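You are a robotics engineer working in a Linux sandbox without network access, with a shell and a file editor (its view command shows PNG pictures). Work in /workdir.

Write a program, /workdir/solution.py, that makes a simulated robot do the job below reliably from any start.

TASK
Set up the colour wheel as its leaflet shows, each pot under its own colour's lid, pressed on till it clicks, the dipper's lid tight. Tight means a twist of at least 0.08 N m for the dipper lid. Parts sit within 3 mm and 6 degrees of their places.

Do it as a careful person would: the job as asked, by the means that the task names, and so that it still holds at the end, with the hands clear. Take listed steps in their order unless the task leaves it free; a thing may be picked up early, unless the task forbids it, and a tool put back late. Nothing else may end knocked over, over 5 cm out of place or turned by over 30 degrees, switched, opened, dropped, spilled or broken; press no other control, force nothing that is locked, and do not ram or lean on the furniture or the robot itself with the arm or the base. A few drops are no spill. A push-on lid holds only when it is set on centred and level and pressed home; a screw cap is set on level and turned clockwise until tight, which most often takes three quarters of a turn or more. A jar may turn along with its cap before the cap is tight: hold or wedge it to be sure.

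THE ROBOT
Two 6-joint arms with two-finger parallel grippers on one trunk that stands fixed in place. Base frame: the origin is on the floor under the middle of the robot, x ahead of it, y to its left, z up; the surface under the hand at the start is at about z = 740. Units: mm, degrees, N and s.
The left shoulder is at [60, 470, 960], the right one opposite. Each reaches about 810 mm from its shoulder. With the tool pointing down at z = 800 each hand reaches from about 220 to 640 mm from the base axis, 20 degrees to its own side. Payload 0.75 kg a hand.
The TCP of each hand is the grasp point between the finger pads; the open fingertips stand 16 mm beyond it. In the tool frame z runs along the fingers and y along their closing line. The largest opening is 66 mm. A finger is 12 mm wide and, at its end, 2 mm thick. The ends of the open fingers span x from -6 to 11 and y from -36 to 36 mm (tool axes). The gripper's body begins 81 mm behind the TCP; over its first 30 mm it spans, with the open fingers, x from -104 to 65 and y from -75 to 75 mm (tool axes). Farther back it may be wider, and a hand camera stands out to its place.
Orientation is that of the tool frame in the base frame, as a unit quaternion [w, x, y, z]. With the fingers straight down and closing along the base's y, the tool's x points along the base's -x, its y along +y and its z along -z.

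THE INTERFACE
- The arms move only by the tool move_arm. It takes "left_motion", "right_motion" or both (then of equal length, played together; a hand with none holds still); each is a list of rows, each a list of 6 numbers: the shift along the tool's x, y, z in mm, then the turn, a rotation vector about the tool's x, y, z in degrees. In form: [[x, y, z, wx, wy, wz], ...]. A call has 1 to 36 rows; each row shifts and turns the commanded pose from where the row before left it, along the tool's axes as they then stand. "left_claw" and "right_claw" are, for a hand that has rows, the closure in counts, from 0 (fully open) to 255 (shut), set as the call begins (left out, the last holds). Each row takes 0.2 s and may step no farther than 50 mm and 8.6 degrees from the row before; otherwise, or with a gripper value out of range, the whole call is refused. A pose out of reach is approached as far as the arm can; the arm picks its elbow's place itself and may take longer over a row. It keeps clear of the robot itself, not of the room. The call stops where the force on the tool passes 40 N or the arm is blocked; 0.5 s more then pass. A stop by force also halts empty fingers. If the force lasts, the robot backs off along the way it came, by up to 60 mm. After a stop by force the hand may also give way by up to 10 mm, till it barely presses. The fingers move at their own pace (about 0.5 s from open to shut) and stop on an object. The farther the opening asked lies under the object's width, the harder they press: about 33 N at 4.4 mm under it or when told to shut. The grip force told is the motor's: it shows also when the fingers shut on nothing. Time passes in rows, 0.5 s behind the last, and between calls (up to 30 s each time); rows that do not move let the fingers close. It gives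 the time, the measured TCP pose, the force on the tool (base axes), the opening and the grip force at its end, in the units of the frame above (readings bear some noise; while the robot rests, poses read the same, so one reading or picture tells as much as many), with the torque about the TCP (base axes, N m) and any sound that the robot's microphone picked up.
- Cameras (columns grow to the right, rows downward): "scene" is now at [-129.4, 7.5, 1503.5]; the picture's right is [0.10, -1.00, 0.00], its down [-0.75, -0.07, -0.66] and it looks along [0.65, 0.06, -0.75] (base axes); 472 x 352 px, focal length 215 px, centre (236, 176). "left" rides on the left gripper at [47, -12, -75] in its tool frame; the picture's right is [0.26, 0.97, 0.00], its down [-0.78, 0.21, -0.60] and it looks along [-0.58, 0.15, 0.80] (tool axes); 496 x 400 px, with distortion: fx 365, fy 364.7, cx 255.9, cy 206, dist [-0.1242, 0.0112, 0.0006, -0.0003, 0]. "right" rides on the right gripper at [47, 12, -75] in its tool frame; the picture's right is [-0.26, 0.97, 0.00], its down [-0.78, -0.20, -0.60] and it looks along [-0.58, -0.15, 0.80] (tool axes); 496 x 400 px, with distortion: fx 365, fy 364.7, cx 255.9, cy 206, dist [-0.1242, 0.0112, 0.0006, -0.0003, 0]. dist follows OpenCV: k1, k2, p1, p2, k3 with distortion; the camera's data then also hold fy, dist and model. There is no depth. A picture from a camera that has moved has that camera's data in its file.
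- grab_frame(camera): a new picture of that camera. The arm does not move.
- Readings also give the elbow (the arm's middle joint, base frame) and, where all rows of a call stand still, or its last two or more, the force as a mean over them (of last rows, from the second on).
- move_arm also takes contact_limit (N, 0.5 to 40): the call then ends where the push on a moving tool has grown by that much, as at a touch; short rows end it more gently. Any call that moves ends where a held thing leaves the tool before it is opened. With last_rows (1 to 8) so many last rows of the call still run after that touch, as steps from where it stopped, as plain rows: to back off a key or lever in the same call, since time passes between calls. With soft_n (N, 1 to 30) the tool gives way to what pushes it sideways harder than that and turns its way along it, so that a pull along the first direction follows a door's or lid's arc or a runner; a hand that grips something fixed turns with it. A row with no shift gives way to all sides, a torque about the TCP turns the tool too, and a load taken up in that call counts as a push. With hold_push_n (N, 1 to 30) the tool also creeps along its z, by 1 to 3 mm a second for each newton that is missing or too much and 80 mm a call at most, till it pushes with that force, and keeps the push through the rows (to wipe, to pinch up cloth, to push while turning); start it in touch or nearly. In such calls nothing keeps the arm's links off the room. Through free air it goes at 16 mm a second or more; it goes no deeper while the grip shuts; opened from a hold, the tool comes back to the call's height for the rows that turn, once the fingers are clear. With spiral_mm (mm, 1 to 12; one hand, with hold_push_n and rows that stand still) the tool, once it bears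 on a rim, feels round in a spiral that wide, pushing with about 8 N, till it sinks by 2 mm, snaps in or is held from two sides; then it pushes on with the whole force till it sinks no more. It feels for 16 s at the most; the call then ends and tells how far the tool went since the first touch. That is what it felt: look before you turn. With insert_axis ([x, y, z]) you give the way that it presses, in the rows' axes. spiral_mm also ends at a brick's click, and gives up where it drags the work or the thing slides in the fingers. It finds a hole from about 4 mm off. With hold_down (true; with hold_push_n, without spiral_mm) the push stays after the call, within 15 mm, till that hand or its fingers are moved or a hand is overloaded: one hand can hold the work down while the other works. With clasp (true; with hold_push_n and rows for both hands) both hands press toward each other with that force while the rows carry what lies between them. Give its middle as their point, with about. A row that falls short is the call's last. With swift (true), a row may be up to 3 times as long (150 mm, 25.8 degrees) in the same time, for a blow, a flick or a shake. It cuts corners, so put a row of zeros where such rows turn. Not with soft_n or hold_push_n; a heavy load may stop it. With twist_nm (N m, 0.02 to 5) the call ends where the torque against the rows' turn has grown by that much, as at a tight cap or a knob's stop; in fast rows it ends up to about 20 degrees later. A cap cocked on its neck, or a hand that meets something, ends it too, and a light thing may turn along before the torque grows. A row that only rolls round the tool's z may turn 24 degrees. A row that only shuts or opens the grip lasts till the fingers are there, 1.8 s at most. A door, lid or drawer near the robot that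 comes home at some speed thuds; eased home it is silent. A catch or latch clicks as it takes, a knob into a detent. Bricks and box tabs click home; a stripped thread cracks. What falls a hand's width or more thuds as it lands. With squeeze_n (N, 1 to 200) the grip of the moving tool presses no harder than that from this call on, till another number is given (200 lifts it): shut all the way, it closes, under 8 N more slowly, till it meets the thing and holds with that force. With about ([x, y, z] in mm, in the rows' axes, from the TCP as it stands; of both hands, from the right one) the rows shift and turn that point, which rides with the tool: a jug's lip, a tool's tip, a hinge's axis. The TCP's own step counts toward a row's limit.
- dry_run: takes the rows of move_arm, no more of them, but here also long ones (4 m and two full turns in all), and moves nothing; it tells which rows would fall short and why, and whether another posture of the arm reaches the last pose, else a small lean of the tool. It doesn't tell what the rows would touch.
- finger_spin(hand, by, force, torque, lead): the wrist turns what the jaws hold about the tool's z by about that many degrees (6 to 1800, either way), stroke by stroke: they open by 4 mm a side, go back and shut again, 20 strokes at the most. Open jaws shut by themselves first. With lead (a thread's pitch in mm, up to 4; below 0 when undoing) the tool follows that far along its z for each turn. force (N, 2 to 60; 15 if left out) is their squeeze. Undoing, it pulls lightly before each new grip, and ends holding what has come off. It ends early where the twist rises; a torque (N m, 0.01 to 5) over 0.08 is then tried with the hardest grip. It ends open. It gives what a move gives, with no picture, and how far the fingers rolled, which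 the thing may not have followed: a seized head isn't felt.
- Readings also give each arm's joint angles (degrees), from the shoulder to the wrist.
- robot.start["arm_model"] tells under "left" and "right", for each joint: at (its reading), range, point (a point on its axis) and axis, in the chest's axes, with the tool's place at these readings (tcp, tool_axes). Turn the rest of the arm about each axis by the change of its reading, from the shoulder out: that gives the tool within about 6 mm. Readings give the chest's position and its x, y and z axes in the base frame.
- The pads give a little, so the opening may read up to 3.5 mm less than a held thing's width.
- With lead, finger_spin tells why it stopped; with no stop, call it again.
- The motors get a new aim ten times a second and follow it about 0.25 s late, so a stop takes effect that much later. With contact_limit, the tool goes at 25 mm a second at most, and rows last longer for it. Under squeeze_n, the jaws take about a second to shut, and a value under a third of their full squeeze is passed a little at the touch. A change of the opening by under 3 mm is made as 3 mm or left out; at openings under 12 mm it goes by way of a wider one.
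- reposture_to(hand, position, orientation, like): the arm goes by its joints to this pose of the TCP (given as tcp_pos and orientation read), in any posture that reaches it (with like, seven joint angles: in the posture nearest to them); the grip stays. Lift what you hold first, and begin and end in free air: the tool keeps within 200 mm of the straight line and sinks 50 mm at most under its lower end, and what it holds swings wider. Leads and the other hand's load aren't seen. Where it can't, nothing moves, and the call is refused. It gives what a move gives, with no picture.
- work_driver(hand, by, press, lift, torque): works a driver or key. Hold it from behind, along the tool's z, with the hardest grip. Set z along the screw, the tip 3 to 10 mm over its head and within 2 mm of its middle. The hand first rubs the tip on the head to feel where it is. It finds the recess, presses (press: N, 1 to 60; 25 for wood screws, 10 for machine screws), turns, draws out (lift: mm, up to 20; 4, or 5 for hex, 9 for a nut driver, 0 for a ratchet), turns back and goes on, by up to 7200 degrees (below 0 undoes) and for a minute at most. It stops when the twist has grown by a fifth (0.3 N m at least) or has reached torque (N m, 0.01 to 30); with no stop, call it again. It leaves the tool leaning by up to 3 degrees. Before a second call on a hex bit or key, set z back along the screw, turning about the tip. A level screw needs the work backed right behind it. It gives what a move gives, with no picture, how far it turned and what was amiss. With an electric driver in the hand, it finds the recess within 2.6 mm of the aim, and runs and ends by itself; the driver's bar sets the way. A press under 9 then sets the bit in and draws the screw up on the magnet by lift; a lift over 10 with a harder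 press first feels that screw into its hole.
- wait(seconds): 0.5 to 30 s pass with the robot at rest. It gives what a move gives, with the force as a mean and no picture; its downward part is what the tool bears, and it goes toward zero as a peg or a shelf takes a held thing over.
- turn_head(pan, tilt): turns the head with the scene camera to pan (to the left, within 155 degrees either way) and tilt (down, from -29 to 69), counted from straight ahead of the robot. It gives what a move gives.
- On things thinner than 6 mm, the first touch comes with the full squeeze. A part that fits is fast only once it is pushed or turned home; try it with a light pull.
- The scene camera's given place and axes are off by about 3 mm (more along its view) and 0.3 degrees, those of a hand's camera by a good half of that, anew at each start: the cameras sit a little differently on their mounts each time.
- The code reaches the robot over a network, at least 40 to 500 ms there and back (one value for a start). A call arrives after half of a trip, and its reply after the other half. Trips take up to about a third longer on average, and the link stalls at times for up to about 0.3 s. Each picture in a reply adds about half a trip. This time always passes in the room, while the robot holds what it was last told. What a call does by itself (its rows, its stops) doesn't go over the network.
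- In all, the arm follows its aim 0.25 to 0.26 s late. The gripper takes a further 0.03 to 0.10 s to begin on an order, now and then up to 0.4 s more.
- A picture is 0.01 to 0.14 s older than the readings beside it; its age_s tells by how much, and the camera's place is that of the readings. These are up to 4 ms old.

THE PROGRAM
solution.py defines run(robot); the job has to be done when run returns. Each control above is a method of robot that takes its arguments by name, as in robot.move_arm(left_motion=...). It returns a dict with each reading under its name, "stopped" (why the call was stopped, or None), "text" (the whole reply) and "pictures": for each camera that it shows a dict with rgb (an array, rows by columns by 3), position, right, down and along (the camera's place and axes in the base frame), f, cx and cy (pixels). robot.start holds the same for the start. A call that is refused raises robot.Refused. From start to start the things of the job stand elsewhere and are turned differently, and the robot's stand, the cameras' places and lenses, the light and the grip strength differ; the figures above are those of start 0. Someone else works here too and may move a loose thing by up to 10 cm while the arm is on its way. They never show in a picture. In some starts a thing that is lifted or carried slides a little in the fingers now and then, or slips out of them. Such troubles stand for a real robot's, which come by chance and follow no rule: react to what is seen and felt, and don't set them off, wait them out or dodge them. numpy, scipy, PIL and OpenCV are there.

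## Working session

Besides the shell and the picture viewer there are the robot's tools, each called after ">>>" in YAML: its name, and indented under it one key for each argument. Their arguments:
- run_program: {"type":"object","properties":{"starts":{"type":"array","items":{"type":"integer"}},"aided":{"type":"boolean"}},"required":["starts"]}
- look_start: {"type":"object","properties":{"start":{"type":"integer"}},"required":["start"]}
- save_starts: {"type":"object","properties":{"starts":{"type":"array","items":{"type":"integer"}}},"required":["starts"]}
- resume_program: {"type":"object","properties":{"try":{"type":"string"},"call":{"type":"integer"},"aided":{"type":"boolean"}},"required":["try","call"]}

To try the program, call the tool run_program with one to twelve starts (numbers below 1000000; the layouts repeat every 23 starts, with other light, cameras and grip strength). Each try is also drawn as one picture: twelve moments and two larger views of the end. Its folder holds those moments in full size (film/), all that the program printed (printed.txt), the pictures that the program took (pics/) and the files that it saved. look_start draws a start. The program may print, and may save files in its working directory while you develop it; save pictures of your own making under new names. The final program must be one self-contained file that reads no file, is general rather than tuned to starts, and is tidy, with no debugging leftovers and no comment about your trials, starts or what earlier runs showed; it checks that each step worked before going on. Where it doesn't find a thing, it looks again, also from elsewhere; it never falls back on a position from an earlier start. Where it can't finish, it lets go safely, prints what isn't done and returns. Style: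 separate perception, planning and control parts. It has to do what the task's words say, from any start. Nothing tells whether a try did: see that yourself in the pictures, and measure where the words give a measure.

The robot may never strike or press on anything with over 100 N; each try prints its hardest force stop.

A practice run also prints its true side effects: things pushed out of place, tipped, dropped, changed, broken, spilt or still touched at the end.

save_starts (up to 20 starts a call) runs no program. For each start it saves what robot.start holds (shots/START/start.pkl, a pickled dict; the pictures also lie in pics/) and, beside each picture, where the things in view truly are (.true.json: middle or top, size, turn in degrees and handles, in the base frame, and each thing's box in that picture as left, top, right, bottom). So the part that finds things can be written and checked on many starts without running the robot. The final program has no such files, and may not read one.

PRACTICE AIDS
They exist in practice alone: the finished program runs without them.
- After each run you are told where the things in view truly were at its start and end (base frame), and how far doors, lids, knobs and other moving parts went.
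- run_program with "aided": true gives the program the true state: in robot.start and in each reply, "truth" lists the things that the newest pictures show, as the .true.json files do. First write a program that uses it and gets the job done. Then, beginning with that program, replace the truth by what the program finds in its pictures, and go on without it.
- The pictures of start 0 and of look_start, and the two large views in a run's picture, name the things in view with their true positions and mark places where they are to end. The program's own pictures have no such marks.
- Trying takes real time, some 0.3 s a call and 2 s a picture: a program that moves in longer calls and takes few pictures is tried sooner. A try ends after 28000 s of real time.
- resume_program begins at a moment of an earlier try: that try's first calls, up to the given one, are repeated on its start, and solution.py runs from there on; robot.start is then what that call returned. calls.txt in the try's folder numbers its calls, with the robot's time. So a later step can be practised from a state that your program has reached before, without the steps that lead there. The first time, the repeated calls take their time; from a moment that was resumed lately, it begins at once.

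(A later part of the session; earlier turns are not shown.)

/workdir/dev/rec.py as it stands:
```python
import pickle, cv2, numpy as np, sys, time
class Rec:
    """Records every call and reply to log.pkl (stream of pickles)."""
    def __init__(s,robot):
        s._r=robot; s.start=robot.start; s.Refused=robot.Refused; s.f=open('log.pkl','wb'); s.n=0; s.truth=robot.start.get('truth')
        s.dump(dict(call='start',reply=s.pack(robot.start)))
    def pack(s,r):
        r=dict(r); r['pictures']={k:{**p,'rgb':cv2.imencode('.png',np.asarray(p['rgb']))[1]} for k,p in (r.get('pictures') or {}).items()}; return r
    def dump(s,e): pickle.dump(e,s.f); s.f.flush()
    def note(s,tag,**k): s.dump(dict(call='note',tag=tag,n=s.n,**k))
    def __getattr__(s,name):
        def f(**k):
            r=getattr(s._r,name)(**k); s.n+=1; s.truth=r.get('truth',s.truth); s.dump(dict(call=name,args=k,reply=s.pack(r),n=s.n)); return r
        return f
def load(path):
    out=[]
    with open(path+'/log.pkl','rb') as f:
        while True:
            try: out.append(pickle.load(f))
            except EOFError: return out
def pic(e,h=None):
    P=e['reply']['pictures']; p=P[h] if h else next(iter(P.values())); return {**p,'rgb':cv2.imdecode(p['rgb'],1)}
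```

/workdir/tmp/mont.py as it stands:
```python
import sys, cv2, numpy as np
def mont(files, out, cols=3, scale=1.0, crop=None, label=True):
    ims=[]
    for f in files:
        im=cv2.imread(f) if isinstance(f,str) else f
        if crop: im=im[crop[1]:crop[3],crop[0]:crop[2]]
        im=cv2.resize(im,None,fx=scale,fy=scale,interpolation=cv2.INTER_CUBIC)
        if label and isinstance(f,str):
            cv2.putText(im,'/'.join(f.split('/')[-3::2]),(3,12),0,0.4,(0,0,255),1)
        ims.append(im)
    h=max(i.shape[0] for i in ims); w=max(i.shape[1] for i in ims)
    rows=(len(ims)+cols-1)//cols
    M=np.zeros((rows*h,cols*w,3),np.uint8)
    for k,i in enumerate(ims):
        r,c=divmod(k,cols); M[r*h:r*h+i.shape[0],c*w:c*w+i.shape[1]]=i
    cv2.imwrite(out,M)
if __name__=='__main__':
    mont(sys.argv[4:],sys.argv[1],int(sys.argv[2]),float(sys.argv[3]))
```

>>> run_program:
  starts: [1,3,4,5,9,21,11,12,14,15,16,17]
  aided: true

```text
start 1: the program ran to its end; ended at 1034 s after 751 calls; force stops 0; side effects: none; picture: runs/025_start1/film.png
truly, at the start (base frame, mm): colour wheel disc middle [510.0, 10.0, 760.0], turned -90.0 degrees; yellow paint pot middle [380.0, 12.0, 757.0], turned -96.0 degrees; orange paint pot middle [651.0, 188.0, 769.0], turned -71.0 degrees; red paint pot middle [448.0, 196.0, 769.0], turned 104.0 degrees; pink paint pot middle [569.0, 226.0, 769.0], turned -90.0 degrees; purple paint pot middle [354.0, 272.0, 757.0], turned 89.0 degrees; blue paint pot middle [440.0, 277.0, 769.0], turned -152.0 degrees; teal paint pot middle [506.0, 218.0, 769.0], turned 82.0 degrees; green paint pot middle [444.0, 347.0, 769.0], turned 143.0 degrees; water dipper middle [623.0, 329.0, 777.0], turned 30.0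 degrees; yellow pot lid middle [504.0, -269.0, 757.0], turned 128.0 degrees; orange pot lid middle [374.0, -303.0, 745.0], turned 36.0 degrees; red pot lid middle [654.0, -165.0, 757.0], turned 63.0 degrees; pink pot lid middle [472.0, -154.0, 757.0], turned 1.0 degrees; purple pot lid middle [560.0, -129.0, 757.0], turned 7.0 degrees; blue pot lid middle [433.0, -206.0, 757.0], turned -90.0 degrees
truly, at the end (base frame, mm): colour wheel disc middle [511.0, 9.0, 760.0], turned -90.0 degrees; yellow paint pot middle [579.0, 9.0, 774.0], turned -34.0 degrees; orange paint pot middle [560.0, -39.0, 774.0], turned -151.0 degrees; water dipper middle [512.0, 9.0, 782.0], turned -32.0 degrees; yellow pot lid middle [579.0, 9.0, 790.0], turned -141.0 degrees; orange pot lid middle [560.0, -39.0, 790.0], turned 117.0 degrees; red pot lid middle [511.0, -59.0, 790.0], turned 53.0 degrees; pink pot lid middle [463.0, -39.0, 790.0], turned 12.0 degrees; purple pot lid middle [444.0, 9.0, 790.0], turned 26.0 degrees; blue pot lid middle [464.0, 58.0, 790.0], turned -120.0 degrees; teal pot lid middle [511.0, 77.0, 790.0], turned -57.0 degrees; green pot lid middle [560.0, 57.0, 790.0], turned -152.0 degrees; dipper lid middle [512.0, 9.0, 805.0], turned 35.0 degrees
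calls 751 cpu 31

start 3: the program ran to its end; ended at 1335 s after 941 calls; force stops 0; side effects: none; picture: runs/025_start3/film.png
truly, at the start (base frame, mm): colour wheel disc middle [510.0, -40.0, 760.0], turned -90.0 degrees; yellow paint pot middle [415.0, 315.0, 769.0], turned 128.0 degrees; orange paint pot middle [551.0, 138.0, 769.0], turned 114.0 degrees; red paint pot middle [370.0, 237.0, 757.0], turned -160.0 degrees; pink paint pot middle [629.0, 108.0, 769.0], turned 173.0 degrees; purple paint pot middle [351.0, 164.0, 757.0], turned 152.0 degrees; blue paint pot middle [484.0, 247.0, 769.0], turned 85.0 degrees; teal paint pot middle [473.0, 114.0, 769.0], turned 145.0 degrees; green paint pot middle [407.0, 93.0, 769.0], turned -66.0 degrees; water dipper middle [636.0, 190.0, 777.0], turned 73.0 degrees; yellow pot lid middle [399.0, -341.0, 757.0], turned 136.0 degrees; orange pot lid middle [509.0, -367.0, 757.0], turned 70.0 degrees; red pot lid middle [659.0, -186.0, 757.0], turned 177.0 degrees; pink pot lid middle [433.0, -190.0, 757.0], turned -90.0 degrees; purple pot lid middle [665.0, -135.0, 757.0], turned 23.0 degrees; blue pot lid middle [296.0, -191.0, 745.0], turned 151.0 degrees
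truly, at the end (base frame, mm): colour wheel disc middle [511.0, -41.0, 760.0], turned -90.0 degrees; water dipper middle [511.0, -41.0, 782.0], turned 29.0 degrees; yellow pot lid middle [399.0, -341.0, 757.0], turned 136.0 degrees; red pot lid middle [510.0, -109.0, 790.0], turned 177.0 degrees; pink pot lid middle [463.0, -88.0, 790.0], turned -71.0 degrees; purple pot lid middle [443.0, -40.0, 790.0], turned 21.0 degrees; blue pot lid middle [464.0, 8.0, 790.0], turned -160.0 degrees; teal pot lid middle [512.0, 28.0, 790.0], turned -16.0 degrees; dipper lid middle [511.0, -41.0, 805.0], turned -156.0 degrees
Stopped: the orange lid could not be found.
Not done: orange lid, yellow lid
calls 941 cpu 44

start 4: the program ran to its end; ended at 1098 s after 827 calls; force stops 0; side effects: none; picture: runs/025_start4/film.png
truly, at the start (base frame, mm): colour wheel disc middle [510.0, -40.0, 760.0], turned -90.0 degrees; yellow paint pot middle [373.0, 274.0, 757.0], turned 58.0 degrees; orange paint pot middle [593.0, 152.0, 769.0], turned 15.0 degrees; red paint pot middle [424.0, 301.0, 769.0], turned 94.0 degrees; pink paint pot middle [661.0, 135.0, 769.0], turned 121.0 degrees; purple paint pot middle [354.0, 207.0, 757.0], turned -168.0 degrees; blue paint pot middle [343.0, 143.0, 755.0], turned 99.0 degrees; teal paint pot middle [485.0, 288.0, 769.0], turned 73.0 degrees; green paint pot middle [482.0, 215.0, 769.0], turned 111.0 degrees; water dipper middle [651.0, 225.0, 777.0], turned -70.0 degrees; yellow pot lid middle [428.0, -385.0, 757.0], turned -17.0 degrees; orange pot lid middle [287.0, -273.0, 745.0], turned -92.0 degrees; red pot lid middle [630.0, -248.0, 757.0], turned 114.0 degrees; pink pot lid middle [328.0, -113.0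, 745.0], turned -60.0 degrees; purple pot lid middle [567.0, -246.0, 757.0], turned 46.0 degrees; blue pot lid middle [301.0, -172.0, 745.0], turned -163.0 degrees
truly, at the end (base frame, mm): colour wheel disc middle [512.0, -39.0, 760.0], turned -90.0 degrees; yellow paint pot middle [580.0, -40.0, 774.0], turned 19.0 degrees; red paint pot middle [513.0, -107.0, 774.0], turned 74.0 degrees; pink paint pot middle [464.0, -87.0, 774.0], turned 112.0 degrees; purple paint pot middle [444.0, -39.0, 774.0], turned -146.0 degrees; blue paint pot middle [464.0, 9.0, 774.0], turned 93.0 degrees; teal paint pot middle [512.0, 29.0, 774.0], turned 55.0 degrees; green paint pot middle [560.0, 9.0, 774.0], turned 112.0 degrees; water dipper middle [512.0, -39.0, 782.0], turned -92.0 degrees; yellow pot lid middle [580.0, -40.0, 790.0], turned 103.0 degrees; orange pot lid middle [561.0, -87.0, 790.0], turned -172.0 degrees; red pot lid middle [513.0, -107.0, 790.0], turned 114.0 degrees; pink pot lid middle [464.0, -87.0, 790.0], turned -51.0 degrees; purple pot lid middle [444.0, -39.0, 790.0], turned 67.0 degrees; blue pot lid middle [464.0, 9.0, 790.0], turned -113.0 degrees; teal pot lid middle [512.0, 29.0, 790.0], turned -29.0 degrees
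calls 827 cpu 33

start 5: the program ran to its end; ended at 1010 s after 752 calls; force stops 0; side effects: none; picture: runs/025_start5/film.png
truly, at the start (base frame, mm): colour wheel disc middle [510.0, 10.0, 760.0], turned -90.0 degrees; yellow paint pot middle [347.0, 256.0, 757.0], turned 26.0 degrees; orange paint pot middle [617.0, 220.0, 769.0], turned -144.0 degrees; red paint pot middle [353.0, 315.0, 757.0], turned -146.0 degrees; pink paint pot middle [664.0, 131.0, 769.0], turned -143.0 degrees; purple paint pot middle [443.0, 271.0, 769.0], turned -157.0 degrees; blue paint pot middle [419.0, 344.0, 769.0], turned 31.0 degrees; teal paint pot middle [447.0, 159.0, 769.0], turned -163.0 degrees; green paint pot middle [482.0, 372.0, 769.0], turned -104.0 degrees; water dipper middle [521.0, 306.0, 777.0], turned -79.0 degrees; yellow pot lid middle [429.0, -306.0, 757.0], turned -165.0 degrees; orange pot lid middle [497.0, -340.0, 757.0], turned 32.0 degrees; red pot lid middle [581.0, -147.0, 757.0], turned -178.0 degrees; pink pot lid middle [446.0, -183.0, 757.0], turned 31.0 degrees; purple pot lid middle [647.0, -191.0, 757.0], turned -172.0 degrees; blue pot lid middle [339.0, -177.0, 745.0], turned -149.0 degrees
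truly, at the end (base frame, mm): colour wheel disc middle [511.0, 10.0, 760.0], turned -90.0 degrees; yellow paint pot middle [580.0, 10.0, 774.0], turned -82.0 degrees; red paint pot middle [511.0, -58.0, 774.0], turned 146.0 degrees; pink paint pot middle [464.0, -38.0, 774.0], turned -152.0 degrees; purple paint pot middle [443.0, 10.0, 774.0], turned 171.0 degrees; blue paint pot middle [463.0, 57.0, 774.0], turned 10.0 degrees; teal paint pot middle [512.0, 77.0, 774.0], turned -163.0 degrees; green paint pot middle [559.0, 57.0, 774.0], turned -173.0 degrees; water dipper middle [511.0, 10.0, 782.0], turned -92.0 degrees; yellow pot lid middle [580.0, 10.0, 790.0], turned 96.0 degrees; orange pot lid middle [560.0, -38.0, 790.0], turned 21.0 degrees; red pot lid middle [511.0, -58.0, 790.0], turned 171.0 degrees; pink pot lid middle [464.0, -38.0, 790.0], turned 31.0 degrees; purple pot lid middle [443.0, 10.0, 790.0], turned -143.0 degrees; blue pot lid middle [463.0, 57.0, 790.0], turned 161.0 degrees; teal pot lid middle [512.0, 77.0, 790.0], turned -59.0 degrees
calls 752 cpu 28

start 9: the program ran to its end; ended at 1356 s after 886 calls; force stops 0; side effects: none; picture: runs/025_start9/film.png
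truly, at the start (base frame, mm): colour wheel disc middle [520.0, -36.0, 760.0], turned -89.0 degrees; yellow paint pot middle [353.0, 124.0, 755.0], turned 87.0 degrees; orange paint pot middle [660.0, 31.0, 769.0], turned 68.0 degrees; red paint pot middle [491.0, 176.0, 769.0], turned -89.0 degrees; pink paint pot middle [625.0, 149.0, 769.0], turned 175.0 degrees; purple paint pot middle [343.0, 169.0, 757.0], turned 14.0 degrees; blue paint pot middle [348.0, 238.0, 755.0], turned 88.0 degrees; teal paint pot middle [421.0, 173.0, 769.0], turned 89.0 degrees; green paint pot middle [365.0, 330.0, 755.0], turned -92.0 degrees; water dipper middle [538.0, 299.0, 777.0], turned -2.0 degrees; orange pot lid middle [315.0, -297.0, 745.0], turned 74.0 degrees; red pot lid middle [628.0, -251.0, 757.0], turned 160.0 degrees; pink pot lid middle [338.0, -113.0, 745.0], turned -61.0 degrees; purple pot lid middle [562.0, -196.0, 757.0], turned 138.0 degrees; blue pot lid middle [429.0, -234.0, 757.0], turned 83.0 degrees; teal pot lid middle [277.0, -102.0, 745.0], turned 119.0 degrees
truly, at the end (base frame, mm): colour wheel disc middle [521.0, -35.0, 760.0], turned -89.0 degrees; yellow paint pot middle [589.0, -34.0, 774.0], turned 139.0 degrees; orange paint pot middle [570.0, -82.0, 774.0], turned -42.0 degrees; red paint pot middle [522.0, -103.0, 774.0], turned -145.0 degrees; pink paint pot middle [474.0, -84.0, 774.0], turned 168.0 degrees; purple paint pot middle [453.0, -35.0, 774.0], turned -7.0 degrees; blue paint pot middle [472.0, 13.0, 774.0], turned 153.0 degrees; teal paint pot middle [520.0, 33.0, 774.0], turned 88.0 degrees; green paint pot middle [568.0, 14.0, 774.0], turned -101.0 degrees; water dipper middle [521.0, -34.0, 782.0], turned -89.0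 degrees; yellow pot lid middle [589.0, -34.0, 790.0], turned 33.0 degrees; red pot lid middle [522.0, -103.0, 790.0], turned 171.0 degrees; pink pot lid middle [474.0, -84.0, 790.0], turned -70.0 degrees; purple pot lid middle [453.0, -35.0, 790.0], turned 159.0 degrees; blue pot lid middle [472.0, 13.0, 790.0], turned 115.0 degrees; teal pot lid middle [520.0, 33.0, 790.0], turned 168.0 degrees
calls 886 cpu 46

start 21: the program ran to its end; ended at 1363 s after 889 calls; force stops 0; side effects: none; picture: runs/025_start21/film.png
truly, at the start (base frame, mm): colour wheel disc middle [517.0, 40.0, 760.0], turned -90.0 degrees; yellow paint pot middle [471.0, 228.0, 769.0], turned -148.0 degrees; orange paint pot middle [669.0, 68.0, 769.0], turned 70.0 degrees; red paint pot middle [409.0, 274.0, 769.0], turned 81.0 degrees; pink paint pot middle [661.0, 185.0, 769.0], turned -146.0 degrees; purple paint pot middle [359.0, 351.0, 755.0], turned 90.0 degrees; blue paint pot middle [460.0, 378.0, 769.0], turned -95.0 degrees; teal paint pot middle [335.0, 297.0, 757.0], turned 26.0 degrees; green paint pot middle [443.0, 323.0, 769.0], turned -90.0 degrees; water dipper middle [545.0, 395.0, 777.0], turned -58.0 degrees; yellow pot lid middle [393.0, -220.0, 753.0], turned -81.0 degrees; orange pot lid middle [479.0, -314.0, 757.0], turned -130.0 degrees; red pot lid middle [608.0, -164.0, 757.0], turned -11.0 degrees; pink pot lid middle [274.0, -48.0, 745.0], turned -121.0 degrees; purple pot lid middle [666.0, -95.0, 757.0], turned 84.0 degrees; blue pot lid middle [364.0, -21.0, 745.0], turned -19.0 degrees
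truly, at the end (base frame, mm): colour wheel disc middle [522.0, 40.0, 760.0], turned -90.0 degrees; yellow paint pot middle [590.0, 40.0, 774.0], turned -89.0 degrees; orange paint pot middle [571.0, -8.0, 774.0], turned -41.0 degrees; water dipper middle [523.0, 40.0, 782.0], turned -89.0 degrees; yellow pot lid middle [590.0, 40.0, 790.0], turned -167.0 degrees; orange pot lid middle [571.0, -8.0, 790.0], turned 172.0 degrees; red pot lid middle [522.0, -28.0, 790.0], turned -21.0 degrees; pink pot lid middle [475.0, -8.0, 790.0], turned -161.0 degrees; purple pot lid middle [455.0, 39.0, 790.0], turned 173.0 degrees; blue pot lid middle [474.0, 87.0, 790.0], turned 0.0 degrees; teal pot lid middle [522.0, 108.0, 790.0], turned -27.0 degrees; green pot lid middle [570.0, 88.0, 790.0], turned -30.0 degrees; dipper lid middle [523.0, 40.0, 805.0], turned 17.0 degrees
calls 889 cpu 39

start 11: the program ran to its end; ended at 446 s after 289 calls; force stops 0; side effects: none; picture: runs/025_start11/film.png
truly, at the start (base frame, mm): colour wheel disc middle [510.0, -40.0, 760.0], turned -90.0 degrees; yellow paint pot middle [430.0, 212.0, 769.0], turned -128.0 degrees; orange paint pot middle [653.0, -22.0, 769.0], turned -75.0 degrees; red paint pot middle [344.0, 249.0, 757.0], turned 178.0 degrees; pink paint pot middle [630.0, 95.0, 769.0], turned -126.0 degrees; purple paint pot middle [367.0, 130.0, 755.0], turned 90.0 degrees; blue paint pot middle [421.0, 274.0, 769.0], turned 4.0 degrees; teal paint pot middle [367.0, -150.0, 757.0], turned 37.0 degrees; green paint pot middle [460.0, 342.0, 769.0], turned 162.0 degrees; water dipper middle [633.0, 292.0, 777.0], turned -105.0 degrees; yellow pot lid middle [342.0, -361.0, 745.0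], turned -26.0 degrees; orange pot lid middle [457.0, -406.0, 757.0], turned -20.0 degrees; red pot lid middle [664.0, -212.0, 757.0], turned -57.0 degrees; pink pot lid middle [433.0, -190.0, 757.0], turned -90.0 degrees; purple pot lid middle [592.0, -219.0, 757.0], turned -144.0 degrees; blue pot lid middle [433.0, -256.0, 757.0], turned -90.0 degrees
truly, at the end (base frame, mm): colour wheel disc middle [511.0, -40.0, 760.0], turned -90.0 degrees; yellow paint pot middle [430.0, 212.0, 769.0], turned -128.0 degrees; orange paint pot middle [653.0, -22.0, 769.0], turned -75.0 degrees; red paint pot middle [511.0, -108.0, 774.0], turned 129.0 degrees; pink paint pot middle [463.0, -88.0, 774.0], turned -147.0 degrees; purple paint pot middle [367.0, 130.0, 755.0], turned 90.0 degrees; blue paint pot middle [421.0, 274.0, 769.0], turned 4.0 degrees; teal paint pot middle [367.0, -150.0, 757.0], turned 37.0 degrees; green paint pot middle [460.0, 342.0, 769.0], turned 162.0 degrees; water dipper middle [511.0, -40.0, 782.0], turned -152.0 degrees; yellow pot lid middle [342.0, -361.0, 745.0], turned -26.0 degrees; orange pot lid middle [457.0, -406.0, 757.0], turned -20.0 degrees; red pot lid middle [664.0, -212.0, 757.0], turned -57.0 degrees; pink pot lid middle [433.0, -190.0, 757.0], turned -90.0 degrees; purple pot lid middle [592.0, -219.0, 757.0], turned -144.0 degrees; blue pot lid middle [433.0, -256.0, 757.0], turned -90.0 degrees
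Stopped: no hand can take the orange pot to its place.
Not done: orange pot, yellow pot, green pot, teal pot, blue pot, purple pot, green lid, teal lid, blue lid, purple lid, pink lid, red lid, orange lid, yellow lid
calls 289 cpu 23

start 12: the program ran to its end; ended at 1139 s after 745 calls; force stops 0; side effects: none; picture: runs/025_start12/film.png
truly, at the start (base frame, mm): colour wheel disc middle [518.0, -140.0, 760.0], turned -91.0 degrees; yellow paint pot middle [417.0, 204.0, 769.0], turned -29.0 degrees; orange paint pot middle [582.0, 76.0, 769.0], turned 145.0 degrees; red paint pot middle [344.0, 48.0, 757.0], turned 93.0 degrees; pink paint pot middle [655.0, -189.0, 769.0], turned 99.0 degrees; purple paint pot middle [358.0, -216.0, 757.0], turned -125.0 degrees; blue paint pot middle [501.0, 87.0, 769.0], turned -21.0 degrees; teal paint pot middle [479.0, 3.0, 769.0], turned -156.0 degrees; green paint pot middle [354.0, 103.0, 757.0], turned -132.0 degrees; water dipper middle [539.0, 238.0, 777.0], turned 121.0 degrees; yellow pot lid middle [459.0, -513.0, 757.0], turned -15.0 degrees; orange pot lid middle [278.0, -378.0, 745.0], turned 125.0 degrees; red pot lid middle [672.0, -290.0, 757.0], turned -167.0 degrees; pink pot lid middle [407.0, -293.0, 757.0], turned 177.0 degrees; purple pot lid middle [561.0, -347.0, 757.0], turned -58.0 degrees; blue pot lid middle [346.0, -310.0, 745.0], turned -23.0 degrees
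truly, at the end (base frame, mm): colour wheel disc middle [519.0, -139.0, 760.0], turned -91.0 degrees; yellow paint pot middle [586.0, -141.0, 774.0], turned -79.0 degrees; orange paint pot middle [565.0, -188.0, 774.0], turned 52.0 degrees; red paint pot middle [517.0, -207.0, 774.0], turned 63.0 degrees; pink paint pot middle [470.0, -186.0, 774.0], turned 125.0 degrees; purple paint pot middle [450.0, -138.0, 774.0], turned -128.0 degrees; blue paint pot middle [472.0, -90.0, 774.0], turned -94.0 degrees; teal paint pot middle [519.0, -71.0, 774.0], turned -148.0 degrees; green paint pot middle [567.0, -92.0, 774.0], turned -171.0 degrees; water dipper middle [518.0, -139.0, 782.0], turned 29.0 degrees; yellow pot lid middle [586.0, -141.0, 790.0], turned -17.0 degrees; orange pot lid middle [565.0, -188.0, 790.0], turned -117.0 degrees; red pot lid middle [517.0, -207.0, 790.0], turned -173.0 degrees; pink pot lid middle [470.0, -186.0, 790.0], turned -154.0 degrees; purple pot lid middle [450.0, -138.0, 790.0], turned -30.0 degrees; blue pot lid middle [472.0, -90.0, 790.0], turned -5.0 degrees
calls 745 cpu 33

start 14: the program ran to its end; ended at 1230 s after 906 calls; force stops 0; side effects: none; picture: runs/025_start14/film.png
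truly, at the start (base frame, mm): colour wheel disc middle [510.0, 60.0, 760.0], turned -90.0 degrees; yellow paint pot middle [349.0, 236.0, 755.0], turned -88.0 degrees; orange paint pot middle [628.0, 266.0, 769.0], turned 82.0 degrees; red paint pot middle [509.0, 330.0, 769.0], turned -93.0 degrees; pink paint pot middle [665.0, 184.0, 769.0], turned -49.0 degrees; purple paint pot middle [359.0, -29.0, 757.0], turned -164.0 degrees; blue paint pot middle [444.0, 421.0, 769.0], turned -95.0 degrees; teal paint pot middle [376.0, 183.0, 757.0], turned -5.0 degrees; green paint pot middle [500.0, 386.0, 769.0], turned -34.0 degrees; water dipper middle [594.0, 356.0, 777.0], turned 25.0 degrees; yellow pot lid middle [491.0, -285.0, 757.0], turned -115.0 degrees; orange pot lid middle [281.0, -240.0, 745.0], turned -97.0 degrees; red pot lid middle [641.0, -115.0, 757.0], turned 139.0 degrees; pink pot lid middle [433.0, -90.0, 757.0], turned -90.0 degrees; purple pot lid middle [569.0, -90.0, 757.0], turned -90.0 degrees; blue pot lid middle [407.0, -146.0, 757.0], turned -13.0 degrees
truly, at the end (base frame, mm): colour wheel disc middle [511.0, 59.0, 760.0], turned -90.0 degrees; yellow paint pot middle [579.0, 58.0, 774.0], turned 76.0 degrees; orange paint pot middle [559.0, 11.0, 774.0], turned 30.0 degrees; red paint pot middle [510.0, -10.0, 774.0], turned 120.0 degrees; water dipper middle [511.0, 58.0, 782.0], turned -30.0 degrees; yellow pot lid middle [579.0, 58.0, 790.0], turned -86.0 degrees; orange pot lid middle [559.0, 11.0, 790.0], turned 31.0 degrees; red pot lid middle [510.0, -10.0, 790.0], turned 128.0 degrees; pink pot lid middle [463.0, 10.0, 790.0], turned -78.0 degrees; purple pot lid middle [443.0, 59.0, 790.0], turned -71.0 degrees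; blue pot lid middle [463.0, 106.0, 790.0], turned 27.0 degrees; teal pot lid middle [511.0, 126.0, 790.0], turned 97.0 degrees; green pot lid middle [559.0, 107.0, 790.0], turned -60.0 degrees; dipper lid middle [511.0, 58.0, 805.0], turned 80.0 degrees
calls 906 cpu 41

start 15: the program ran to its end; ended at 1136 s after 798 calls; force stops 0; side effects: none; picture: runs/025_start15/film.png
truly, at the start (base frame, mm): colour wheel disc middle [510.0, 10.0, 760.0], turned -90.0 degrees; yellow paint pot middle [337.0, 257.0, 757.0], turned 135.0 degrees; orange paint pot middle [640.0, 154.0, 769.0], turned 148.0 degrees; red paint pot middle [504.0, 270.0, 769.0], turned 81.0 degrees; pink paint pot middle [632.0, 207.0, 769.0], turned 76.0 degrees; purple paint pot middle [357.0, -63.0, 757.0], turned -107.0 degrees; blue paint pot middle [487.0, 199.0, 769.0], turned 53.0 degrees; teal paint pot middle [349.0, 335.0, 757.0], turned -130.0 degrees; green paint pot middle [376.0, 161.0, 757.0], turned 165.0 degrees; water dipper middle [571.0, 385.0, 777.0], turned -34.0 degrees; yellow pot lid middle [448.0, -343.0, 757.0], turned -156.0 degrees; orange pot lid middle [500.0, -364.0, 757.0], turned -178.0 degrees; red pot lid middle [569.0, -206.0, 757.0], turned -90.0 degrees; pink pot lid middle [413.0, -121.0, 757.0], turned -3.0 degrees; purple pot lid middle [599.0, -149.0, 757.0], turned 139.0 degrees; blue pot lid middle [433.0, -206.0, 757.0], turned -90.0 degrees
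truly, at the end (base frame, mm): colour wheel disc middle [511.0, 10.0, 760.0], turned -90.0 degrees; yellow paint pot middle [580.0, 10.0, 774.0], turned 45.0 degrees; red paint pot middle [512.0, -58.0, 774.0], turned 31.0 degrees; pink paint pot middle [464.0, -38.0, 774.0], turned 56.0 degrees; purple paint pot middle [444.0, 10.0, 774.0], turned -69.0 degrees; blue paint pot middle [463.0, 58.0, 774.0], turned 40.0 degrees; teal paint pot middle [511.0, 77.0, 774.0], turned -152.0 degrees; green paint pot middle [559.0, 58.0, 774.0], turned 127.0 degrees; water dipper middle [511.0, 10.0, 782.0], turned -91.0 degrees; yellow pot lid middle [580.0, 10.0, 790.0], turned 113.0 degrees; orange pot lid middle [560.0, -38.0, 790.0], turned 171.0 degrees; red pot lid middle [512.0, -58.0, 790.0], turned -91.0 degrees; pink pot lid middle [464.0, -38.0, 790.0], turned -3.0 degrees; purple pot lid middle [444.0, 10.0, 790.0], turned 168.0 degrees; blue pot lid middle [463.0, 58.0, 790.0], turned -112.0 degrees; teal pot lid middle [511.0, 77.0, 790.0], turned -29.0 degrees
calls 798 cpu 30

start 16: the program ran to its end; ended at 1193 s after 884 calls; force stops 0; side effects: none; picture: runs/025_start16/film.png
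truly, at the start (base frame, mm): colour wheel disc middle [510.0, 60.0, 760.0], turned -90.0 degrees; yellow paint pot middle [374.0, 309.0, 757.0], turned 71.0 degrees; orange paint pot middle [641.0, 270.0, 769.0], turned -74.0 degrees; red paint pot middle [363.0, 256.0, 757.0], turned -99.0 degrees; pink paint pot middle [663.0, 133.0, 769.0], turned -122.0 degrees; purple paint pot middle [411.0, 414.0, 769.0], turned -158.0 degrees; blue paint pot middle [505.0, 241.0, 769.0], turned 3.0 degrees; teal paint pot middle [464.0, 388.0, 769.0], turned 90.0 degrees; green paint pot middle [494.0, 288.0, 769.0], turned 171.0 degrees; water dipper middle [617.0, 377.0, 777.0], turned 18.0 degrees; yellow pot lid middle [354.0, -189.0, 745.0], turned 166.0 degrees; orange pot lid middle [318.0, -279.0, 745.0], turned 170.0 degrees; red pot lid middle [621.0, -98.0, 757.0], turned 29.0 degrees; pink pot lid middle [487.0, -93.0, 757.0], turned -155.0 degrees; purple pot lid middle [546.0, -106.0, 757.0], turned 164.0 degrees; blue pot lid middle [318.0, -19.0, 745.0], turned 111.0 degrees
truly, at the end (base frame, mm): colour wheel disc middle [556.0, 50.0, 760.0], turned -90.0 degrees; yellow paint pot middle [624.0, 49.0, 774.0], turned -34.0 degrees; orange paint pot middle [604.0, 2.0, 774.0], turned -146.0 degrees; water dipper middle [556.0, 50.0, 782.0], turned -32.0 degrees; yellow pot lid middle [624.0, 49.0, 790.0], turned -165.0 degrees; orange pot lid middle [604.0, 2.0, 790.0], turned 50.0 degrees; pink pot lid middle [508.0, 2.0, 790.0], turned -144.0 degrees; purple pot lid middle [488.0, 50.0, 790.0], turned 172.0 degrees; blue pot lid middle [508.0, 98.0, 790.0], turned 130.0 degrees; green pot lid middle [604.0, 97.0, 790.0], turned -167.0 degrees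; dipper lid middle [556.0, 50.0, 805.0], turned 41.0 degrees
calls 884 cpu 33

start 17: the program ran to its end; ended at 1038 s after 775 calls; force stops 0; side effects: none; picture: runs/025_start17/film.png
truly, at the start (base frame, mm): colour wheel disc middle [510.0, -40.0, 760.0], turned -90.0 degrees; yellow paint pot middle [475.0, 188.0, 769.0], turned -15.0 degrees; orange paint pot middle [592.0, 145.0, 769.0], turned 88.0 degrees; red paint pot middle [471.0, 313.0, 769.0], turned -103.0 degrees; pink paint pot middle [646.0, 127.0, 769.0], turned 58.0 degrees; purple paint pot middle [373.0, 160.0, 757.0], turned -139.0 degrees; blue paint pot middle [399.0, 290.0, 769.0], turned 161.0 degrees; teal paint pot middle [471.0, 92.0, 769.0], turned 168.0 degrees; green paint pot middle [398.0, 231.0, 769.0], turned 167.0 degrees; water dipper middle [609.0, 297.0, 777.0], turned -28.0 degrees; yellow pot lid middle [442.0, -262.0, 757.0], turned -64.0 degrees; orange pot lid middle [454.0, -344.0, 757.0], turned 68.0 degrees; red pot lid middle [667.0, -176.0, 757.0], turned -161.0 degrees; pink pot lid middle [433.0, -190.0, 757.0], turned -90.0 degrees; purple pot lid middle [664.0, -70.0, 757.0], turned 140.0 degrees; blue pot lid middle [351.0, -186.0, 745.0], turned -95.0 degrees
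truly, at the end (base frame, mm): colour wheel disc middle [511.0, -40.0, 760.0], turned -90.0 degrees; yellow paint pot middle [579.0, -40.0, 774.0], turned -96.0 degrees; red paint pot middle [511.0, -108.0, 774.0], turned -143.0 degrees; pink paint pot middle [463.0, -88.0, 774.0], turned 50.0 degrees; purple paint pot middle [443.0, -40.0, 774.0], turned 160.0 degrees; blue paint pot middle [463.0, 8.0, 774.0], turned 111.0 degrees; teal paint pot middle [512.0, 28.0, 774.0], turned 167.0 degrees; green paint pot middle [559.0, 7.0, 774.0], turned 85.0 degrees; water dipper middle [511.0, -40.0, 782.0], turned -90.0 degrees; orange pot lid middle [559.0, -88.0, 790.0], turned 67.0 degrees; red pot lid middle [511.0, -108.0, 790.0], turned -177.0 degrees; pink pot lid middle [463.0, -88.0, 790.0], turned -80.0 degrees; purple pot lid middle [443.0, -40.0, 790.0], turned -150.0 degrees; blue pot lid middle [463.0, 8.0, 790.0], turned -46.0 degrees; teal pot lid middle [512.0, 28.0, 790.0], turned 162.0 degrees; green pot lid middle [559.0, 7.0, 790.0], turned -52.0 degrees
calls 775 cpu 32
```

```bash
cd /workdir && python3 tmp/sum.py -b runs/025_* | cut -c1-260 | head -120
```

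```text
025_start1 305 yellow pot: P(7.2,L,31) low -2.11 
692 yellow lid: P(10.2,R,0,via) low 0.19 P(6.1,L,31) low 3.10  
025_start11 88 dipper: LOCATE_FOOT-NO LOCATE-NO P(4.0,L,27) low 8.45 
283 orange pot: P(inf,None,None) MAKE_ROOM P(inf,None,None) P(inf,None,None) P(inf,None,None)
025_start12 311 yellow pot: P(4.0,L,8,via) low -0.63 P(0.0,R,16) low -0.45 
701 yellow lid: P(0.6,R,16) low 4.51 WIG 1.75  
025_start14 243 red pot: P(1.6,L,22) low 10.01 WIG 1.92 FIND_WHEEL TRI INSPECT-NO TRI P(3.8,R,27) low 0.19 
305 orange pot: P(2.9,L,27) low 8.78 WIG 2.76 FIND_WHEEL TRI INSPECT-NO TRI P(6.0,L,27) low 0.17 
370 yellow pot: P(6.6,L,-90,via) SLIP P(1.8,L,22) PICK-NO P(13.5,L,50,via) low 1.18 P(1.5,L,22) low 7.91 WIG 0.93 
849 yellow lid: P(5.5,R,8,via) low 1.92 P(1.5,L,22) low 1.96  
025_start15 340 yellow pot: P(13.1,L,35) low 2.25 
462 green lid: P(5.0,R,8,via) low -0.29 P(0.9,L,22) low 5.98 WIG 5.70 low 0.94   
756 yellow lid: P(12.7,R,35) low 1.40  
025_start16 FIND_WHEEL FIND_WHEEL FIND_WHEEL 
215 pink pot: P(7.7,L,31) low 11.73 WIG 1.90 FIND_WHEEL TRI INSPECT-NO TRI P(1.6,R,22) low -0.47 
385 yellow pot: P(14.9,L,35) low 3.82 WIG 2.18 
824 yellow lid: P(14.7,R,0,via) low -0.96 P(10.7,L,35) low 1.63  
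025_start17 300 orange pot: P(4.6,L,16,via) PICK-NO P(4.7,L,22,via) low -0.63 P(0.3,R,22) low -0.64 
351 yellow pot: P(6.9,L,0,via) low 1.48 P(2.9,R,27) low -0.55 
739 yellow lid: P(3.6,R,27) low 1.17  
025_start21 94 dipper: LOCATE_FOOT-NO LOCATE-NO P(0.5,L,16) low 8.07 
324 yellow pot: P(5.4,L,27) low 7.16 WIG 7.25 low 9.93 WIG 7.76 low 5.35 WIG -1.67 
578 teal lid: P(5.2,R,16,via) low 0.25 P(0.0,L,16) low 5.05 WIG 3.54 low 1.42   
829 yellow lid: P(10.0,R,16,via) low 2.26 P(4.6,L,27) low 2.37  
025_start3 111 dipper lid: P(0.2,R,16) PICK-NO P(0.6,R,22) low 1.06 WIG 0.89 sF sF sF sF sF sF sT 
320 yellow pot: P(6.8,L,8,via) low 0.79 P(2.8,R,27) low 10.91 WIG 3.34 
376 green pot: P(3.6,L,27) low 8.99 WIG 4.61 FIND_WHEEL TRI INSPECT-NO TRI P(4.4,L,27) low 10.47 WIG 2.33 
455 teal pot: P(0.3,L,22) CHECK_SEAT-NO FIND_WHEEL low 8.71 WIG -0.04 
726 orange lid: P(0.3,R,16) low 4.89 WIG 2.25 FIND_WHEEL
025_start4 351 yellow pot: P(6.9,L,0,via) low 0.43 P(2.9,R,27) low 8.48 WIG 1.82 
405 green pot: P(3.7,L,27) PICK-NO P(3.0,L,27) low 7.80 WIG 1.74 
786 yellow lid: P(3.7,R,27) low 1.65  
025_start5 301 yellow pot: P(12.6,L,35) low 5.50 WIG 0.43 
719 yellow lid: P(11.9,R,35) low 1.95  
025_start9 332 yellow pot: P(inf,None,None) MAKE_ROOM P(6.7,L,-75,via) P(4.0,L,0,via) P(4.0,L,0,via) low -1.27 P(6.7,L,-90,via) low 0.21 P(17.3,L,50,via) low -0.45 P(4.9,R,27) low 11.10 WIG 1.24 
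636 teal lid: P(0.4,L,22) low 1.49 FIND_WHEEL TRI INSPECT-NO TRI P(1.4,L,27) low 1.62   
855 yellow lid: P(4.8,R,27) low 1.36  
```

```bash
cd /workdir && awk '$1>=722 && $1<=790' runs/025_start3/trace.txt | cut -c1-220 | head -70; ls runs/025_start3/ ; cat tmp/s4.py; cat tmp/v.py | head -50
```

```text
 722    < settle R [ 510.4 -109.2  818.1]<153.1@20 [ 8.2  0.  16.5] = [ 0.2 -0.4 -0.6]
 725    !! right None snap [ 511.1 -108.1  812.3] [-1.4, -1.8, 17.8] [-0.08, 0.02, 0.04] 0.0
 726   < press = True
 726  < install = None
 726  > install orange lid
 726   > carry orange lid
 728    < recognise orange lid [ 512.1 -366.3  762. ]<0.0@-72 = [ 513.1 -366.8  761.9]<0.0@-67 ([509.0, -367.0, 757.0], 0, 70.0)
 728    < locate orange lid = True
 728    plan orange lid [ 513.1 -366.8  761.9]<0.0@-67 Move(0.3 R lean 16 goal None)
 731    < recognise orange lid [ 513.1 -366.8  761.9]<0.0@-67 = [ 511.3 -367.6  762.1]<0.0@-140 ([509.0, -367.0, 757.0], 0, 70.0)
 734    < settle R [ 510.9 -367.7  772.6]<164.0@10 [ 3.2  0.  16.5] = [1.  0.1 0.9]
 735    < pick R orange lid [-0.4 -0.1 10.5]<164.0@10 = True
 735    > seat R
 738     < recognise orange lid [561.8 -86.5 840.9]<0.6@71 = [561.3 -86.5 841.6]<0.3@82 ([561.0, -85.0, 836.0], 1, 101.0)
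 738     < hover R [558.1 -89.8 805.9]<163.8@40 = 
 738     wheel True [ 0.6 -0.4 -0.1] -0.0
 738     < recognise orange pot [559.5 -89.5 791.2]<0.3@-119 [3.  3.  0.5 0.  0.  0. ] = [559.6 -89.6 791.3]<0.4@-126 ([558.0, -89.0, 774.0], 0, 102.0)
 738     < check_seat R = True
 741     < settle R [559.3 -90.3 813.1]<164.1@40 [ 4.6  0.3 19. ] = [-0.7  0.4 -0.8]
 745     < settle R [559.3 -90.3 809.1]<164.1@40 [ 4.6  0.3 19. ] = [-0.7 -0.1 -0.5]
 746     < lower R [559.3 -90.3 805. ]<164.1@40 5.60 = 4.89
 755     < wiggle R [559.3 -90.3 805. ]<164.1@40 = 2.25
 758     < let_go R lid = None
 758    < seat = True
 758   < carry = R
 759   wheel True [ 0.7  0.4 -0. ] -0.2
 759   < recognise orange lid [560.1 -89.3 796.5]<0.0@-112 [3.  3.  3.  0.1 0.1 0. ] = None ([563.0, -87.0, 792.0], 21, 102.0)
 761   wheel True [1.1 0.8 0.3] -0.1
 761   < find_wheel R = [513.9 -40.4 769.4]<0.1@-141
 763   < recognise orange lid [561.  -88.7 796.9]<0.1@-141 = None ([563.0, -87.0, 792.0], 21, 102.0)
 765   < recognise orange lid [561.  -88.7 796.9]<0.1@-141 = None ([563.0, -87.0, 792.0], 21, 102.0)
 767   < recognise orange lid [561.  -88.7 796.9]<0.1@-141 = None ([563.0, -87.0, 792.0], 21, 102.0)
 769   < recognise orange lid [561.  -88.7 796.9]<0.1@-141 = None ([563.0, -87.0, 792.0], 21, 102.0)
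 771   < recognise orange lid [561.  -88.7 796.9]<0.1@-141 = None ([563.0, -87.0, 792.0], 21, 102.0)
 773   < recognise orange lid [561.  -88.7 796.9]<0.1@-141 = None ([563.0, -87.0, 792.0], 21, 102.0)
 775   < recognise orange lid [561.  -88.7 796.9]<0.1@-141 = None ([563.0, -87.0, 792.0], 21, 102.0)
 777   < recognise orange lid [561.  -88.7 796.9]<0.1@-141 = None ([563.0, -87.0, 792.0], 21, 102.0)
 779   < recognise orange lid [561.  -88.7 796.9]<0.1@-141 = None ([563.0, -87.0, 792.0], 21, 102.0)
 781   < recognise orange lid [561.  -88.7 796.9]<0.1@-141 = None ([563.0, -87.0, 792.0], 21, 102.0)
 783   < recognise orange lid [561.  -88.7 796.9]<0.1@-141 = None ([563.0, -87.0, 792.0], 21, 102.0)
 785   < recognise orange lid [561.  -88.7 796.9]<0.1@-141 = None ([563.0, -87.0, 792.0], 21, 102.0)
 787   < recognise orange lid [561.  -88.7 796.9]<0.1@-141 = None ([563.0, -87.0, 792.0], 21, 102.0)
calls.txt
film
film.png
log.pkl
pics
printed.txt
solution.py
trace.txt
from v import *
import re
f=lambda t: np.array([float(x) for x in t.split()])
def panel(items,cols=4,half=100,scale=1.8):
    ims=[]
    for run,n in items:
        v=[v for v in shots('runs/'+run) if v.n==n][0]
        l=[l for l in open('runs/%s/trace.txt'%run) if l[:5].strip()==str(n) and '< recognise' in l][0]
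        name=l.split('recognise ')[1].split(' [')[0]; part=[p for p in STEPS if str(p)==name][0]
        P=[stance(f(g[0]),turn_z(rad(float(g[2])))@turn_y(rad(float(g[1])))@UP) for g in re.findall(r'\[([^\]]*)\]<([\d.]+)@(-?\d+)',l)]
        print(run,l.strip()[:220])
        ims.append(crop(v,P[0][:3,3]-8*UP,half,scale,[apply(P[-1],OUTLINES[part.kind](v,P[-1]).points)],'%s %d'%(run,n)))
    while len(ims)%cols: ims.append(ims[0]*0)
    cv2.imwrite('tmp/a.png',np.vstack([np.hstack(ims[k:k+cols]) for k in range(0,len(ims),cols)]))
if __name__=='__main__':
    panel([(a.split(':')[0],int(a.split(':')[1])) for a in sys.argv[1:]])
import sys; sys.path.insert(0,'dev'); sys.path.insert(0,'tmp')
from lib import *
from rec import load,pic
from mont import mont
np.set_printoptions(precision=2,suppress=True,linewidth=220)
def shots(run):
    L=load(run); out=[]
    for p,e in zip(L,L[1:]):
        if e['call']=='note' and 'camera' in e and p['call']=='grab_frame':
            v=View(pic(p),e['camera']); v.tag=e['tag']; v.n=e['n']; v.note=e; v.truth=p['reply'].get('truth')
            if 'tool' in e: v.hide_fingers(e['tool'],e['opening']); v.tool=e['tool']
            out.append(v)
    return out
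def crop(v,centre,half=70,scale=3,lines=(),label=None):
    c=np.round(v.project(np.array(centre,float)[None])[0]).astype(int)
    im=cv2.copyMakeBorder(v.image[...,::-1].astype(np.uint8),500,500,500,500,0)
    c=np.clip(c,-300,700)
    im=im[500+c[1]-half:500+c[1]+half,500+c[0]-half:500+c[0]+half]
    im=cv2.resize(im,None,fx=scale,fy=scale,interpolation=cv2.INTER_CUBIC)
    for pts in lines:
        for p in (v.project(pts)-c+half+0.5)*scale-0.5: cv2.circle(im,tuple(np.round(p*16).astype(int)),10,(0,0,255),-1,cv2.LINE_AA,4)
    if label: cv2.putText(im,label,(3,14),0,0.5,(0,0,255),1)
    return im
def part_named(name):
    if name=='water dipper': return THE_DIPPER
    if name=='dipper lid': return THE_CAP
    w=name.split()
    if name.endswith('paint pot'): return Part(POT,w[0])
    if name.endswith('pot lid'): return Part(LID,w[0])
def true_pose(e):
    p=part_named(e['name']); t=rad(e['tilt']); ax=np.array([-np.sin(t),0,np.cos(t)])
    c=np.array(e['centre'],float)
    if t<0.05: return frame(turn_z(rad(e['yaw'])),[c[0],c[1],e['foot_top_z'][0]+p.kind.height])
    return stance(c+ax*p.kind.height/2,ax)
def layout(s):
    import json
    T={}
    for c in ('scene','left','right'):
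        for e in json.load(open('shots/%d/pics/000_%s.true.json'%(s,c)))['things']: T[e['name']]=e
    w=T['colour wheel disc']
    t=Table(frame(np.eye(3),[550,w['centre'][1],752]),frame(turn_z(rad(w['yaw'])),[*w['centre'][:2],769]))
    for n,e in T.items():
        if part_named(n): t.loose[part_named(n)]=true_pose(e)
    return t
def data(s):
    import pickle
    D=pickle.load(open('tmp/data%d.pkl'%s,'rb')); out=[]
    for d in D['V']:
        v=View({**d['png'],'rgb':cv2.imdecode(d['png']['rgb'],1)},d['camera']); v.hide_fingers(d['tool'],d['opening'])
        v.tag,v.n,v.truth,v.tool,v.hand=d['tag'],d['n'],d['truth'],d['tool'],d['hand']; out.append(v)
```

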